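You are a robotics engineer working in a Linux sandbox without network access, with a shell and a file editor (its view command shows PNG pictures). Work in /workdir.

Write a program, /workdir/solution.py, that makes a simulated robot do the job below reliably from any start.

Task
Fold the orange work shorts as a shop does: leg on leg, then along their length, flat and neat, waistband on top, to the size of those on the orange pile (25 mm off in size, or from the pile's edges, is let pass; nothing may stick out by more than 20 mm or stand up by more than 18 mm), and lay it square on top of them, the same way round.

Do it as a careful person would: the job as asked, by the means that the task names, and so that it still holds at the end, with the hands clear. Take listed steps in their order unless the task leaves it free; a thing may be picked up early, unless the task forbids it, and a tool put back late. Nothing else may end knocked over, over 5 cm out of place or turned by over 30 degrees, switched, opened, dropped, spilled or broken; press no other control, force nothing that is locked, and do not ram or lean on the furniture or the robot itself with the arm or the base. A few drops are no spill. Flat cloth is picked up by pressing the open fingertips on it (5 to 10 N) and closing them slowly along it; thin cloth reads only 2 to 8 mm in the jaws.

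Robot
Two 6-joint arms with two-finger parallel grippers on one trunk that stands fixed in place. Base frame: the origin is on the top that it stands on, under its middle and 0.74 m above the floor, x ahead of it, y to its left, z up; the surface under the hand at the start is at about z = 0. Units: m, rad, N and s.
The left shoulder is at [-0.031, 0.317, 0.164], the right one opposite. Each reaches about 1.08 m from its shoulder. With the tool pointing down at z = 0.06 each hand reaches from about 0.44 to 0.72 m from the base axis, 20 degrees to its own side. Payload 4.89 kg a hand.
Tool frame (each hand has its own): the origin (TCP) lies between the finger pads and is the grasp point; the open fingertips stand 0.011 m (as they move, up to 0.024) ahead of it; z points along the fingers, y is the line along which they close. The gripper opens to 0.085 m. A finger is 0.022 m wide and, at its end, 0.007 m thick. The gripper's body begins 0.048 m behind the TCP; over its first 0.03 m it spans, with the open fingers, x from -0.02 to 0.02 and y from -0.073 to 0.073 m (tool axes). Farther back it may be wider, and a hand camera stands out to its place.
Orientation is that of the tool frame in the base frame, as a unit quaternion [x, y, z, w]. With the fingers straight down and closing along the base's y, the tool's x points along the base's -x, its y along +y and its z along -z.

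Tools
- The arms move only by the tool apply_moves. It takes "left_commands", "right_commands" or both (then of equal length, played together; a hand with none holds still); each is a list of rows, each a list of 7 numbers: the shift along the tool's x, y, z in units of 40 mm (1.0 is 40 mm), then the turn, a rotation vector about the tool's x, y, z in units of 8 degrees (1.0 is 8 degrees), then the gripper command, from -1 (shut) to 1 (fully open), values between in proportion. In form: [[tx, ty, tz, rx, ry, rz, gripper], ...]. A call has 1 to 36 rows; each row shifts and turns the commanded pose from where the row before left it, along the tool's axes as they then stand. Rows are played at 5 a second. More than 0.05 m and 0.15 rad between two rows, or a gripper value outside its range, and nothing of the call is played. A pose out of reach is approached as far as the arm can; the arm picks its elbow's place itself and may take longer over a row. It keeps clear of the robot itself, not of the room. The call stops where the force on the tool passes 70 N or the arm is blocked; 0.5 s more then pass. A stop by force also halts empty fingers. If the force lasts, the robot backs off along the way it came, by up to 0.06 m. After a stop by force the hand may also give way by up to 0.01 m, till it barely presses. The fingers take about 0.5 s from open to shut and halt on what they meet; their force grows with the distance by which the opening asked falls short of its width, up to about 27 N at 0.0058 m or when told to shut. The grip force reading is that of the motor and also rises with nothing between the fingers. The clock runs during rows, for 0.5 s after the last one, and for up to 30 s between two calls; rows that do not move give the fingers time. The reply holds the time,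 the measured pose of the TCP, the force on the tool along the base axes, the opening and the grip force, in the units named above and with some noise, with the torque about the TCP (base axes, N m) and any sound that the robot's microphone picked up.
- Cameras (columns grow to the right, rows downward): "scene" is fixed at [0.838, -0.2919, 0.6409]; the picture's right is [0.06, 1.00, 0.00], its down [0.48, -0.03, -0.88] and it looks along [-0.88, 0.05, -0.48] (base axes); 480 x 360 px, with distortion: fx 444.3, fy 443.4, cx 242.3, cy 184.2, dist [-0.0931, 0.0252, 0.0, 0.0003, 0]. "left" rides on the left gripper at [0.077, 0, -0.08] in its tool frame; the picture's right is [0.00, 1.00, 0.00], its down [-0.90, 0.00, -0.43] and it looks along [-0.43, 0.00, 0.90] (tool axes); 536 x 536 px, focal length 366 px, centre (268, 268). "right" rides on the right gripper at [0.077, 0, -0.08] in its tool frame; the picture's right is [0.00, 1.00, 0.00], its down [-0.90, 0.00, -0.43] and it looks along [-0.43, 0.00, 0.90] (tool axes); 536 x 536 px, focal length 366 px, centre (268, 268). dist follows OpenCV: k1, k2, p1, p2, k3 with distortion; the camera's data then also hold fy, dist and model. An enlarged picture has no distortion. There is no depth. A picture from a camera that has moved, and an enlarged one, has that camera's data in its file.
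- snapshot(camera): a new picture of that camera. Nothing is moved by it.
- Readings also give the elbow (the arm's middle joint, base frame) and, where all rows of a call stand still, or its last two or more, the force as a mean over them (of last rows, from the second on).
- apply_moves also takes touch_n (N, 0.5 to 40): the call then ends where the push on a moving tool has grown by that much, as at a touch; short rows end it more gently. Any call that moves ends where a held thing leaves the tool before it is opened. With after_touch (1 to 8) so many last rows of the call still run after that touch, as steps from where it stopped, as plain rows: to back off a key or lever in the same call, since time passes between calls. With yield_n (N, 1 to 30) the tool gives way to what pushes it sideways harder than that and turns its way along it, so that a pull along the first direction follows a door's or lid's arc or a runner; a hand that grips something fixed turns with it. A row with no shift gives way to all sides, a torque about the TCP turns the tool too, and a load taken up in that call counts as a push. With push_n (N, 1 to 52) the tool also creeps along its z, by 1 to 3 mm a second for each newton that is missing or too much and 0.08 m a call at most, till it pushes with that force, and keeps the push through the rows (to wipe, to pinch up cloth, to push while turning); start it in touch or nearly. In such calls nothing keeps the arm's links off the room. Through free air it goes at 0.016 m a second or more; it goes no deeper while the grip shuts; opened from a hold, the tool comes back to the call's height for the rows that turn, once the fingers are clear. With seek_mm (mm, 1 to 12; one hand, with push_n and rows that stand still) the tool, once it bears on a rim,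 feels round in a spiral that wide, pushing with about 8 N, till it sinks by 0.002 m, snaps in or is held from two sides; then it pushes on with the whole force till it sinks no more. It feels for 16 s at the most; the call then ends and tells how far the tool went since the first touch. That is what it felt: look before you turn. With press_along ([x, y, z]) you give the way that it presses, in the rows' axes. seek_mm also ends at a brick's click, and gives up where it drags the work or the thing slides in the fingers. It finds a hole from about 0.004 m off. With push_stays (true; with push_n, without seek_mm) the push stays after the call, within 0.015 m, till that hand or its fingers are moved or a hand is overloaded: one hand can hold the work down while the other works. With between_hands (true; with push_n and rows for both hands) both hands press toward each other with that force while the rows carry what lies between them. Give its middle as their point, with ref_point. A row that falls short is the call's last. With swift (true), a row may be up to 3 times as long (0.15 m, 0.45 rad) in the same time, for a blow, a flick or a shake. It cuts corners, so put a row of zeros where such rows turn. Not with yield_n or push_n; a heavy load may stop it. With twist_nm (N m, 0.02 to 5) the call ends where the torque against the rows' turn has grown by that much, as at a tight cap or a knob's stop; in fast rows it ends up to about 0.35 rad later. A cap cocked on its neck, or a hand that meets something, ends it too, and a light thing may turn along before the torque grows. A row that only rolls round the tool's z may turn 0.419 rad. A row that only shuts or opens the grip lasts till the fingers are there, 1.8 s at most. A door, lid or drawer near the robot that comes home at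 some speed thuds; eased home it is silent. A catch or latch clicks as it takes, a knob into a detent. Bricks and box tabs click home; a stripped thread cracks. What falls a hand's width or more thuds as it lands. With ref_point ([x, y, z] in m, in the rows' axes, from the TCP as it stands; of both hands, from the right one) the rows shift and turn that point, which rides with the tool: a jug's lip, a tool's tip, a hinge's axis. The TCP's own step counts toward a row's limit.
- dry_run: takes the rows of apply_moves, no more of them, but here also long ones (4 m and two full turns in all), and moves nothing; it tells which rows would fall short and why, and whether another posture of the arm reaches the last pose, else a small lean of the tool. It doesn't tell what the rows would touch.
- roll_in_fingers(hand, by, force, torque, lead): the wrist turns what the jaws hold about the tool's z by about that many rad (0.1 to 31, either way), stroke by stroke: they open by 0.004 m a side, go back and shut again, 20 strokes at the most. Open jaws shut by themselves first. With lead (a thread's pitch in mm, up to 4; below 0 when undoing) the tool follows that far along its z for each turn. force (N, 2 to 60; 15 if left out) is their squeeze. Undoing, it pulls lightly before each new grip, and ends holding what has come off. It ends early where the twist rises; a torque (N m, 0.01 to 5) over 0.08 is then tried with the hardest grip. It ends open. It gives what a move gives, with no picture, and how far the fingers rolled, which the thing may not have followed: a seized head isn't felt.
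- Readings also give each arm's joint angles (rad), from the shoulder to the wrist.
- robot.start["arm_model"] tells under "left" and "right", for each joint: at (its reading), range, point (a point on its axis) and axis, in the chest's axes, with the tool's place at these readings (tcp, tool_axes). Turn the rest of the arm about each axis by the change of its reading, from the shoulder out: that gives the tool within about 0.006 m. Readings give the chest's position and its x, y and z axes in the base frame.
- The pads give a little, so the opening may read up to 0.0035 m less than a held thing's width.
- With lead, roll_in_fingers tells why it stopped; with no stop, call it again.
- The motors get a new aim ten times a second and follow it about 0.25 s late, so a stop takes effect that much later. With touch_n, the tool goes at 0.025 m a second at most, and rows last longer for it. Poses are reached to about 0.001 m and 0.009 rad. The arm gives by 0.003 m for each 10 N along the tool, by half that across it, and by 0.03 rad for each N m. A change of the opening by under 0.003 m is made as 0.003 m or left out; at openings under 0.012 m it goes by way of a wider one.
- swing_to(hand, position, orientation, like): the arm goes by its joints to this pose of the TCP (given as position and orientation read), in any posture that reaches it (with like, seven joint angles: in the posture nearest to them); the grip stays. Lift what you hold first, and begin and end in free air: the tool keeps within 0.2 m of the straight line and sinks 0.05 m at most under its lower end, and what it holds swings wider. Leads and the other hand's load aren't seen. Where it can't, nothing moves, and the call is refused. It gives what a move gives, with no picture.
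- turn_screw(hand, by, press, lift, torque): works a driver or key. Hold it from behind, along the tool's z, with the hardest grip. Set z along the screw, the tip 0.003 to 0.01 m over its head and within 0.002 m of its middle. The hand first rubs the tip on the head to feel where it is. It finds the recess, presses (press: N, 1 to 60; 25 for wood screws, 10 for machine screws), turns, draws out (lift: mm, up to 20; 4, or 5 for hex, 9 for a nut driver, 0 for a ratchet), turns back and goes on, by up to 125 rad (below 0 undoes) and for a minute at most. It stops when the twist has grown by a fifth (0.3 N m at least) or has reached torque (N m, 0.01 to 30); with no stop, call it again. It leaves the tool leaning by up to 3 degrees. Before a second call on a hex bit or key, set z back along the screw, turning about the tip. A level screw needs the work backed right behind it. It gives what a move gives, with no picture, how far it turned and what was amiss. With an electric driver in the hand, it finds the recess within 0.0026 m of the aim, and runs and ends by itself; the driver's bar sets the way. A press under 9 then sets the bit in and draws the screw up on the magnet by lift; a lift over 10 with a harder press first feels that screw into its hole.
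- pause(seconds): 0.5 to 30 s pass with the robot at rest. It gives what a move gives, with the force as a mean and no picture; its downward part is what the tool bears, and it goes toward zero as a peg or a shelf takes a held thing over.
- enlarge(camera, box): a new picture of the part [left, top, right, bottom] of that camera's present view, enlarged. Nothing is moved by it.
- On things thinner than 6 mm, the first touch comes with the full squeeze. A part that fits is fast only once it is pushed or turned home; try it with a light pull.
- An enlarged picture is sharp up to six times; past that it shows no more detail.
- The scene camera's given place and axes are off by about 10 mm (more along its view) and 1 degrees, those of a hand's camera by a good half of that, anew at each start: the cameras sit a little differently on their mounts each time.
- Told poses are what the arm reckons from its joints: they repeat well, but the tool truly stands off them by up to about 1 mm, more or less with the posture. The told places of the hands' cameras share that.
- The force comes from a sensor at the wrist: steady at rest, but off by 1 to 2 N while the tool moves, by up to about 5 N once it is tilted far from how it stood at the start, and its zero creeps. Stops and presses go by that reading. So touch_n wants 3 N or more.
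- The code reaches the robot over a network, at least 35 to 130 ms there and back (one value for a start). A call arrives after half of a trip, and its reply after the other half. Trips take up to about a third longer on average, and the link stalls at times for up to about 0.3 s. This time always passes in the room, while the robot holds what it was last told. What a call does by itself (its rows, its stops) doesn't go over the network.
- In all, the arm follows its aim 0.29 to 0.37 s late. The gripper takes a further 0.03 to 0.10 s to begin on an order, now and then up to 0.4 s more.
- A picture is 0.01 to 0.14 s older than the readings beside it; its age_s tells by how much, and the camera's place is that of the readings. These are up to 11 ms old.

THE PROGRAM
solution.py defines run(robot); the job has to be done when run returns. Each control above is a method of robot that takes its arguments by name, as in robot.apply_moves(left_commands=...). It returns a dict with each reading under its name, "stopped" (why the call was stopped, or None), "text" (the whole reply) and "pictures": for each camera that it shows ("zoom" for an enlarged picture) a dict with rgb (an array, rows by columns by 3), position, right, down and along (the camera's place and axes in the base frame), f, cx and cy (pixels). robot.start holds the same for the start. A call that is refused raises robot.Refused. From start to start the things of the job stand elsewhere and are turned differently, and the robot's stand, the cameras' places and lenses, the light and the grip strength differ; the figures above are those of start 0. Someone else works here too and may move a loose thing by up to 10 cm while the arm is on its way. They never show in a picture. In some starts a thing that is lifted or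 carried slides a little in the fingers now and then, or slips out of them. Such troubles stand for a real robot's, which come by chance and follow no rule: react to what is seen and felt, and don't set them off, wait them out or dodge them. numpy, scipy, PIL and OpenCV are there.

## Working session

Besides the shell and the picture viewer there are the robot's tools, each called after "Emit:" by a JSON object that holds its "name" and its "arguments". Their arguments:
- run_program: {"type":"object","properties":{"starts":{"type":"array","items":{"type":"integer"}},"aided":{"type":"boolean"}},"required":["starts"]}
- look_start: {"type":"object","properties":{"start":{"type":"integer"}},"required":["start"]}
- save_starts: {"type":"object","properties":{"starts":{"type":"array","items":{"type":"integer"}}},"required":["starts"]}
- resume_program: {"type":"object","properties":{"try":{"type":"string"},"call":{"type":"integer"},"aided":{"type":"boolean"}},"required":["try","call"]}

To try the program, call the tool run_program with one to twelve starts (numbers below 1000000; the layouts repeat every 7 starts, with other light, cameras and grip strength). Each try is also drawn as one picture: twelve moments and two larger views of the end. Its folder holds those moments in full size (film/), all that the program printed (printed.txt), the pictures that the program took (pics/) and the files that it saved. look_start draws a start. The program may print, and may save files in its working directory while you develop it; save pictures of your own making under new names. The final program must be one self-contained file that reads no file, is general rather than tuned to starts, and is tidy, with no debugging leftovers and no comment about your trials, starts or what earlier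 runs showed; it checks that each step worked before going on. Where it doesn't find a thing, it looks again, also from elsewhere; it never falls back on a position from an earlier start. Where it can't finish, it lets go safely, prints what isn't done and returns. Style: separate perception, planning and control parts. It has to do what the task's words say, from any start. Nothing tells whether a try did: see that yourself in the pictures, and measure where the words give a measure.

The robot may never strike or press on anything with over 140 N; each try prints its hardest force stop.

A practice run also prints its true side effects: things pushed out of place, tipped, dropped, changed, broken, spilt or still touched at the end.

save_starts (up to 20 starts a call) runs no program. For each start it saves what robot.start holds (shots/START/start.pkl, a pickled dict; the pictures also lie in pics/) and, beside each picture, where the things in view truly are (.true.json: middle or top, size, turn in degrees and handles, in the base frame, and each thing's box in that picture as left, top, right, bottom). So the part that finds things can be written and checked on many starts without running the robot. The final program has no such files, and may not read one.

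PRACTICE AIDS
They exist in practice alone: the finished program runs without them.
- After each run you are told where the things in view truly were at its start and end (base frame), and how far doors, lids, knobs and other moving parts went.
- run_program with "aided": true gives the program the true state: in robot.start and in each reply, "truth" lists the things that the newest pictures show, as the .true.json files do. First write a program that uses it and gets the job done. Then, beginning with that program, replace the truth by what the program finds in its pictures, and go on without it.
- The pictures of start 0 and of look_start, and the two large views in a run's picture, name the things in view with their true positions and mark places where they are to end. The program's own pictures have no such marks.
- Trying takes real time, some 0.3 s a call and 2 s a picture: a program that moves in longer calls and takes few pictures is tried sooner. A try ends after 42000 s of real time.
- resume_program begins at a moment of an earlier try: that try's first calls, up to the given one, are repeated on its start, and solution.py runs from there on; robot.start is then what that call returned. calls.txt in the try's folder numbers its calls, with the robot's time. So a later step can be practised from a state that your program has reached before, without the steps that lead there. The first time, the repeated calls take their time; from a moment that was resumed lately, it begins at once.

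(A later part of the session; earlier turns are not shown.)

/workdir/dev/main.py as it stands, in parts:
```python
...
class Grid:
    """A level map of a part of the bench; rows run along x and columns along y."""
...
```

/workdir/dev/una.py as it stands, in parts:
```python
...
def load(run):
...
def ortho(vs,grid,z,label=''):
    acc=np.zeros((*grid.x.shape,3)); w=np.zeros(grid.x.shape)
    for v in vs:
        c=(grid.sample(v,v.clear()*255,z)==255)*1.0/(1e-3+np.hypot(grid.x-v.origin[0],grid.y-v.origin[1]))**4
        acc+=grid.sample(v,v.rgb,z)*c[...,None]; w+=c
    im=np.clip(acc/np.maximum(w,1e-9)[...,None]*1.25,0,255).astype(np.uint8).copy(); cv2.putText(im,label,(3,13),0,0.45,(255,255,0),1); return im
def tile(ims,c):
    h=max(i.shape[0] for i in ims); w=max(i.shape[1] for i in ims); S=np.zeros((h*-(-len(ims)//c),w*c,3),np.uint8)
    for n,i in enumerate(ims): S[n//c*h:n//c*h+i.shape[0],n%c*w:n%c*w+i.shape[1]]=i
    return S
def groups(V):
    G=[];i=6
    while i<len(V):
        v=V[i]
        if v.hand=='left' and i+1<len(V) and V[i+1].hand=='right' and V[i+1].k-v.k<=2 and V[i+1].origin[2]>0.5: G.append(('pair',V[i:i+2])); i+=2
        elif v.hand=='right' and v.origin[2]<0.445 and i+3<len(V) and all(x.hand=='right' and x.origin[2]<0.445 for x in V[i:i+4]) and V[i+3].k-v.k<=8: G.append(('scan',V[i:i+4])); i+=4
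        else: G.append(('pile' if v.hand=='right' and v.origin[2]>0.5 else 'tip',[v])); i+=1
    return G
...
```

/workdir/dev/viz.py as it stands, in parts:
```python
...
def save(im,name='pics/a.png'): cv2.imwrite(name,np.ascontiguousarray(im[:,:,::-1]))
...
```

View /workdir/pics/a.png

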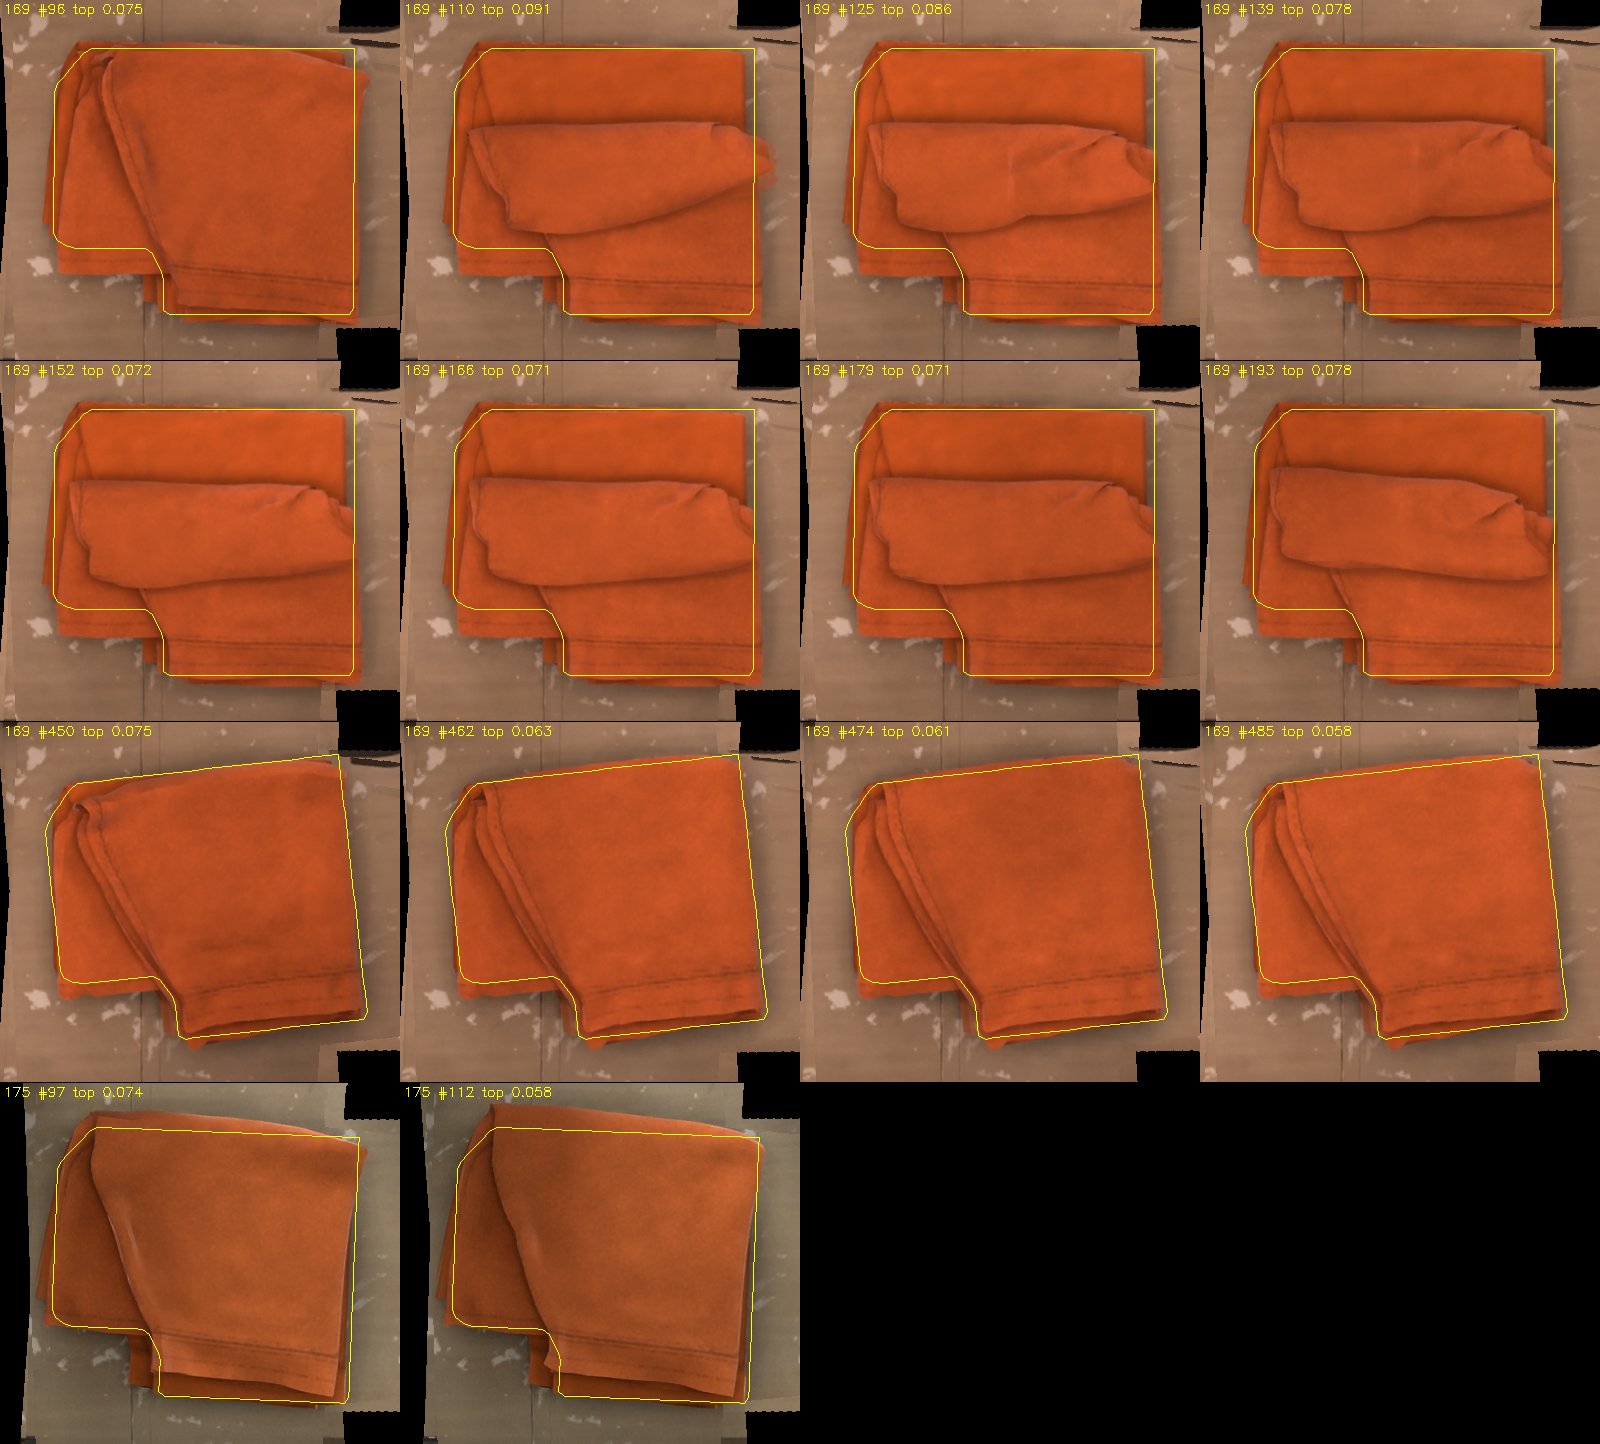

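```bash
cd /workdir && cat > dev/unb.py <<'EOF'
import sys; __name__='m'
exec(open('/workdir/dev/una.py').read())
ims=[]
for s in sys.argv[2:]:
    s,*rg=s.split(':'); lo,hi=(int(rg[0]),int(rg[1])) if rg else (0,9999)
    G=groups(load(f'/workdir/runs/{sys.argv[1]}_start{s}')); n=0
    for kind,vs in G:
        if kind=='tip': n+=1
        if kind=='pair':
            if lo<=vs[0].k<=hi: ims.append(ortho(vs,Grid(0.0,0.62,-0.42,0.42,float(os.environ.get('STEP',0.0033))),0.005,f'{s} #{vs[0].k} tips {n}'))
            n=0
Image.fromarray(tile(ims,int(os.environ.get('C',7)))).save('/workdir/pics/a.png')
EOF
python3 dev/unb.py 024 169:200:999 170 175:120:999 179
```

```text
(no output)
```

View /workdir/pics/a.png

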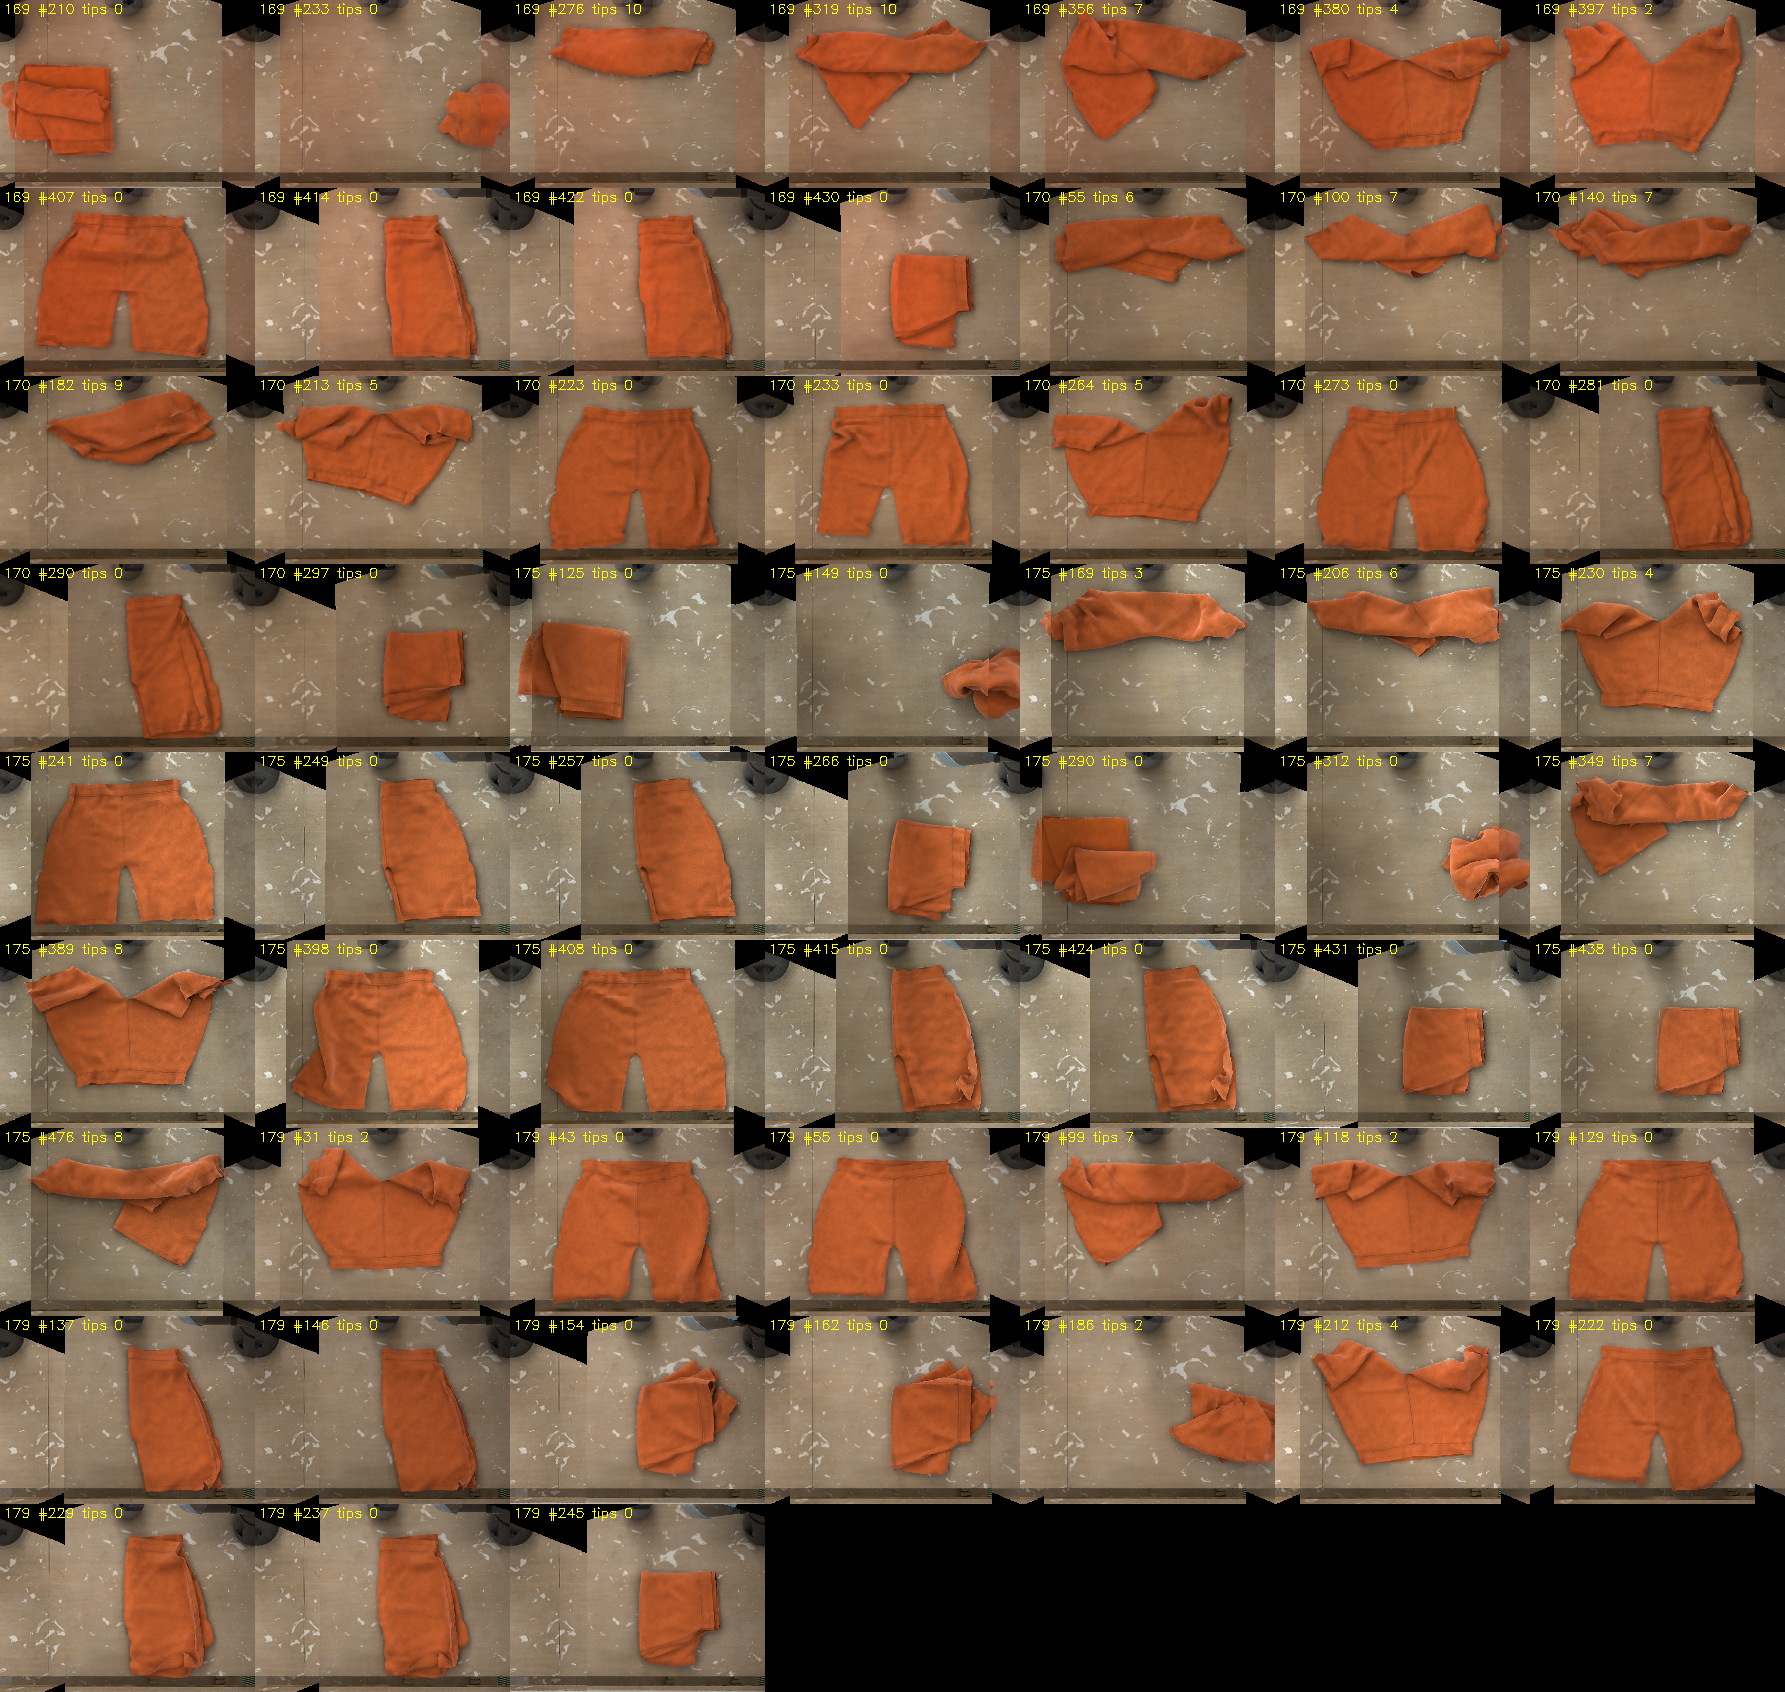

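```bash
cd /workdir && cmp solution.py dev/old/solution_024.py && echo same && wc -l solution.py && ls runs | tail -15 && sed -n 1,330p solution.py
```

```text
same
1251 solution.py
023_start165
023_start166
023_start167
024_start168
024_start169
024_start170
024_start171
024_start172
024_start173
024_start174
024_start175
024_start176
024_start177
024_start178
024_start179
"""Folds a pair of shorts as a shop does and lays them on the pile.

The shorts are untangled by their hem corners, laid flat by the waistband, folded leg on leg and then across.
Only the right arm reaches the pile, so it is slid between the arms for the laying and then back to its place.

Lengths are in metres and angles in degrees, in the base frame.
"""
import copy
from collections import namedtuple

import cv2
import numpy as np
from scipy import ndimage
from scipy.optimize import least_squares
from scipy.spatial.transform import Rotation

HANDS = ('left', 'right')
SIDE = {'left': 1, 'right': -1}
OTHER = {'left': 'right', 'right': 'left'}
OPEN = 0.085


class Mishap(Exception):
    """A step did not work, but the job can be taken up again."""


class Stuck(Exception):
    """The job cannot go on."""


# ---------------------------------------------------------------------------------------------------------------------
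# Geometry
# ---------------------------------------------------------------------------------------------------------------------

def unit(vector):
    vector = np.asarray(vector, float)
    return vector / max(np.linalg.norm(vector), 1e-9)


def bearing(vector):
    return float(np.degrees(np.arctan2(vector[1], vector[0])))


def heading(degrees):
    return np.array([np.cos(np.radians(degrees)), np.sin(np.radians(degrees))])


def left_of(vector):
    return np.array([-vector[1], vector[0]])


def wrap(degrees, period=360):
    return (degrees + period / 2) % period - period / 2


def resample(path, marks, moments):
    return np.stack([np.interp(moments, marks, column) for column in np.transpose(path)], 1)


def outline(*parts):
    """Points a centimetre apart on the line through these corners."""
    corners = np.concatenate(parts)
    run = np.r_[0, np.cumsum(np.linalg.norm(np.diff(corners, axis=0), axis=1))]
    return resample(corners, run, np.arange(0, run[-1], 0.01))


def tip_length(gap):
    """How far the fingertips stand ahead of the TCP at this opening."""
    return 0.024 - 0.0571 * (1 - np.sqrt(1 - (gap / 2 / 0.0571 - 0.109) ** 2))


class Frame:
    """Where a pair of shorts lies: u runs across from the centre seam, v from the waist edge toward the hems."""

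    def __init__(self, origin, angle):
        self.origin, self.angle = np.array(origin, float), float(angle)
        self.v = heading(angle)
        self.u = left_of(self.v)

    def at(self, uv):
        return self.origin + np.asarray(uv, float) @ np.array([self.u, self.v])

    def own(self, xy):
        return (np.asarray(xy, float) - self.origin) @ np.array([self.u, self.v]).T


# The garment in its own (u, v): the side seam when it lies flat, and the outline when it is folded.
SEAM = np.array([(0.181, 0), (0.183, 0.036), (0.211, 0.086), (0.242, 0.15), (0.263, 0.22), (0.271, 0.28),
                 (0.286, 0.32), (0.29, 0.48)])
CROTCH = 0.286
WAIST_SHAPE = outline(SEAM[3::-1] * (-1, 1), SEAM[:4])
BODY_SHAPE = outline(SEAM[6::-1] * (-1, 1), SEAM[:7])
FOLDED_SHAPE = outline([(0, 0.266), (0, 0), (0.19, 0), (0.19, 0.04), (0.205, 0.066), (0.284, 0.066), (0.3, 0.076),
                        (0.3, 0.226), (0.266, 0.266), (0, 0.266)])
FOLDED_SIZE = np.array([0.307, 0.268])
PILE_MIDDLE = np.array([0.154, 0.129])
FOLDED_THICKNESS = 0.016
PILE_HEIGHT = 0.032


def half_width(v):
    return np.interp(v, SEAM[:, 1], SEAM[:, 0])


def middle(folded):
    return folded.at(FOLDED_SIZE / 2)


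def folded_about(xy, angle):
    """The frame of folded shorts that have their middle at `xy`."""
    return Frame(xy - middle(Frame((0, 0), angle)), angle)


# ---------------------------------------------------------------------------------------------------------------------
# Perception
# ---------------------------------------------------------------------------------------------------------------------

CAMERA_PLACE = np.array([0.077, 0, -0.08])
CAMERA_AXES = np.array([[0, 1, 0], [-0.903, 0, -0.43], [-0.43, 0, 0.903]]).T


def orange(rgb):
    """Pixels of orange cloth: clearly redder than the bench, whatever the light's cast."""
    red, green, blue = np.log(cv2.GaussianBlur(rgb, (0, 0), 0.7).astype(np.float32) + 3).transpose(2, 0, 1)
    redness = red - green - 0.3 * (green - blue)
    plain = (redness < 0.3) & (red > np.log(50))
    return (redness > (np.median(redness[plain]) if plain.any() else 0.08) + 0.21) & (red > np.log(30))


class View:
    """One picture of a hand camera, with its place in the base frame."""

    def __init__(self, picture, hand, gap):
        self.rgb, self.hand, self.gap = picture['rgb'], hand, gap
        self.focal, self.centre = float(picture['f']), np.array([picture['cx'], picture['cy']], float)
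        self.origin = np.array(picture['position'], float)
        self.axes = np.array([picture['right'], picture['down'], picture['along']], float).T

    def corrected(self, error):
        """The same picture with the camera shifted and turned on its mount."""
        view = copy.copy(self)
        view.origin = self.origin + self.axes @ error[:3]
        view.axes = self.axes @ Rotation.from_rotvec(error[3:]).as_matrix()
        return view

    def pixels(self, points):
        local = (np.asarray(points, float) - self.origin) @ self.axes
        return self.centre + self.focal * local[..., :2] / np.maximum(local[..., 2:], 1e-3)

    def on_bench(self, pixels):
        flat = (np.asarray(pixels, float) - self.centre) / self.focal
        rays = np.concatenate([flat, np.ones_like(flat[..., :1])], -1) @ self.axes.T
        return self.origin - rays * self.origin[2] / rays[..., 2:]

    def clear(self):
        """Pixels that the hand's own fingers leave free."""
        mask = np.ones(self.rgb.shape[:2], np.uint8)
        inner, tip = self.gap / 2 - 0.004, tip_length(self.gap) + 0.004
        sections = ((tip, inner, inner + 0.017), (tip - 0.035, inner, inner + 0.026), (-0.045, inner, 0.08))
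        for sign in (-1, 1):
            for ends in zip(sections, sections[1:]):
                box = np.array([(x, sign * y, z) for z, *ys in ends for y in ys for x in (-0.016, 0.016)])
                local = (box - CAMERA_PLACE) @ CAMERA_AXES
                corners = self.centre + self.focal * local[:, :2] / local[:, 2:]
                cv2.fillConvexPoly(mask, cv2.convexHull(corners.astype(np.int32)), 0)
        return mask


class Grid:
    """A level map of a part of the bench; rows run along x and columns along y."""

    def __init__(self, x0, x1, y0, y1, step):
        self.corner, self.step = np.array([x0, y0]), step
        self.x, self.y = np.meshgrid(np.arange(x0, x1, step), np.arange(y0, y1, step), indexing='ij')

    def sample(self, view, image, z=0.0):
        uv = (view.pixels(np.stack([self.x, self.y, np.full_like(self.x, z)], -1)) - 0.5).astype(np.float32)
        return cv2.remap(image, uv[..., 0], uv[..., 1], cv2.INTER_LINEAR)

    def xy(self, cells):
        return self.corner + self.step * np.asarray(cells, float)[..., ::-1]

    def cells(self, xy):
        return ((np.asarray(xy, float)[..., :2] - self.corner) / self.step)[..., ::-1]


BETWEEN_ARMS = Grid(-0.1, 0.6, -0.5, 0.56, 0.002)
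RIGHT_WING = Grid(-0.2, 0.57, -1.04, 0.1, 0.002)


def grain_matches(views):
    """Spots of the bench's grain that two views share: pairs of (the view's index, their pixels in it)."""
    grid = Grid(0.12, 0.55, -0.9, 0.55, 0.0015)
    half, reach = 14, 18
    maps, valid = [], []
    for view in views:
        flat = grid.sample(view, cv2.cvtColor(view.rgb, cv2.COLOR_RGB2GRAY).astype(np.float32))
        maps.append(cv2.GaussianBlur(flat, (0, 0), 1.0) - cv2.GaussianBlur(flat, (0, 0), 8))
        bare = view.clear() & ~cv2.dilate(orange(view.rgb).astype(np.uint8), np.ones((15, 15), np.uint8))
        inside = cv2.erode(grid.sample(view, bare * 255) // 255, np.ones((2 * half + 5,) * 2, np.uint8))
        border = half + reach + 1
        valid.append(np.pad(inside[border:-border, border:-border], border))

    def window(image, spot, radius):
        return image[spot[1] - radius:spot[1] + radius + 1, spot[0] - radius:spot[0] + radius + 1]

    def summit(before, top, after):
        return 0.5 * (before - after) / (before - 2 * top + after)

    matches = []
    for i, j in zip(*np.tril_indices(len(views), -1)):
        spots = cv2.goodFeaturesToTrack(maps[i], 40, 0.05, 20, mask=valid[i] & valid[j], blockSize=9)
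        here, there = [], []
        for spot in [] if spots is None else spots.reshape(-1, 2).astype(int):
            score = cv2.matchTemplate(window(maps[j], spot, half + reach), window(maps[i], spot, half),
                                      cv2.TM_CCOEFF_NORMED)
            _, best, _, (u, v) = cv2.minMaxLoc(score)
            if best > 0.8 and min(u, v) > 0 and max(u, v) < 2 * reach:
                here.append(spot)
                there.append(spot - reach + (u + summit(*score[v, u - 1:u + 2]), v + summit(*score[v - 1:v + 2, u])))
        if here:
            matches.append([(k, views[k].pixels(np.c_[grid.xy(cells), np.zeros(len(cells))]))
                            for k, cells in ((i, here), (j, there))])
    return matches


def mount_errors(views):
    """How each hand camera sits off its told place, such that all views agree about the bench's grain."""
    matches = grain_matches(views)
    likely = np.tile([0.004] * 3 + [0.008] * 3, 2)

    def errors(x):
        return dict(zip(HANDS, (x * likely).reshape(2, 6)))

    def misfit(x):
        true = [view.corrected(errors(x)[view.hand]) for view in views]
        gaps = [(true[i].on_bench(a) - true[j].on_bench(b))[:, :2].ravel() / 0.001 for (i, a), (j, b) in matches]
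        return np.concatenate(gaps + [x])

    return errors(least_squares(misfit, np.zeros(12), loss='soft_l1').x)


class Patch:
    """One piece of orange cloth, seen from above."""

    def __init__(self, mask, grid):
        self.grid = grid
        self.points = np.stack([grid.x[mask], grid.y[mask]], 1)
        self.area = len(self.points) * grid.step ** 2
        self.contour = max(cv2.findContours(mask.astype(np.uint8), cv2.RETR_EXTERNAL, cv2.CHAIN_APPROX_NONE)[0],
                           key=len)
        self.rim = grid.xy(self.contour[:, 0])
        self.field = grid.step * (ndimage.distance_transform_edt(~mask) - ndimage.distance_transform_edt(mask))

    def outside(self, xy):
        """How far these points lie outside the cloth (below 0 inside it)."""
        places = np.moveaxis(self.grid.cells(xy)[..., ::-1], -1, 0)
        return ndimage.map_coordinates(self.field, places, order=1, mode='nearest')

    def span(self, frame, u=None, v=None):
        """From where to where the cloth reaches on the line with this u, or with this v."""
        own = frame.own(self.points)
        line = own[np.abs(own[:, 0] - u) < 0.004, 1] if v is None else own[np.abs(own[:, 1] - v) < 0.004, 0]
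        return np.array([line.min(), line.max()]) if len(line) else np.zeros(2)

    def bounds(self, frame):
        """The least and the greatest (u, v) of the cloth."""
        own = frame.own(self.rim)
        return own.min(0), own.max(0)

    def fit(self, shape, angles):
        """The frame that lays `shape` best on the rim, and the share of the shape that it then meets."""
        guesses = []
        for angle in angles:
            frame = Frame((0, 0), angle)
            least, most = self.bounds(frame)
            ends = sorted((least[0] - shape[:, 0].min(), most[0] - shape[:, 0].max()))
            origins = np.array([frame.at((u, least[1] + v)) for u in np.arange(ends[0] - 0.03, ends[1] + 0.03, 0.01)
                                for v in (0.003, 0.015)])
            costs = np.minimum(np.abs(self.outside(origins[:, None] + frame.at(shape))), 0.02).mean(1)
            guesses.append((costs.min(), *origins[costs.argmin()], angle))

        def misfit(x):
            return self.outside(Frame(x[:2] - 1, x[2] * 300 - 360).at(shape))

        fits = [least_squares(misfit, (x + 1, y + 1, (angle + 360) / 300), loss='cauchy', f_scale=0.004,
                              diff_step=5e-4, max_nfev=25) for _, x, y, angle in sorted(guesses)[:4]]
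        best = min(fits, key=lambda fit: fit.cost)
        return Frame(best.x[:2] - 1, best.x[2] * 300 - 360), float(np.mean(np.abs(best.fun) < 0.008))

    def crotch(self, frame):
        """The v of the notch between the legs, or None."""
        hull = np.sort(cv2.convexHull(self.contour, returnPoints=False), axis=0)
        notches = cv2.convexityDefects(self.contour, hull)
        for _, _, deepest, depth in [] if notches is None else notches[:, 0]:
            u, v = frame.own(self.rim[deepest])
            if depth / 256 * self.grid.step > 0.1 and abs(u) < 0.07 and 0.2 < v < 0.36:
                return v
        return None


def patches(views, z, grid=BETWEEN_ARMS):
    """The pieces of cloth at height `z`, largest first: what looks orange in every view that shows it."""
    seen, bare = np.zeros((2, *grid.x.shape), bool)
    for view in views:
        layers = grid.sample(view, np.dstack([view.clear(), orange(view.rgb)]).astype(np.uint8) * 255, z)
        shown = layers[..., 0] == 255
        seen |= shown
        bare |= shown & (layers[..., 1] < 128)
    cloth = cv2.morphologyEx((seen & ~bare).astype(np.uint8), cv2.MORPH_OPEN, np.ones((3, 3), np.uint8))
    _, labels, stats, _ = cv2.connectedComponentsWithStats(cloth)
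    areas = stats[1:, cv2.CC_STAT_AREA] * grid.step ** 2
    return [Patch(labels == 1 + i, grid) for i in np.argsort(-areas) if areas[i] > 0.004]


def far_tip(patch, direction):
    """The outermost point along `direction`, and the way from it into the cloth."""
    reach = patch.points @ direction
    tip = patch.points[reach > reach.max() - 0.003].mean(0)
    near = patch.points[np.linalg.norm(patch.points - tip, axis=1) < 0.06]
    return tip, unit(near.mean(0) - tip)


def free_waist(patch, slack):
    """The frame of the shorts if the waistband lies open, at its full width and between the arms, else None."""
    frame, match = patch.fit(WAIST_SHAPE, [*range(-45, 46, 5), *range(135, 226, 5)])
    in_reach = 0.085 < frame.origin[0] < 0.54 and abs(frame.origin[1]) < 0.1
    lacks = [2 * half_width(0) - np.ptp(patch.span(frame, v=v)) for v in (0.009, 0.025)]
    if not in_reach or lacks[0] > 0.014 + slack or min(lacks) < -0.04:
        return None
```

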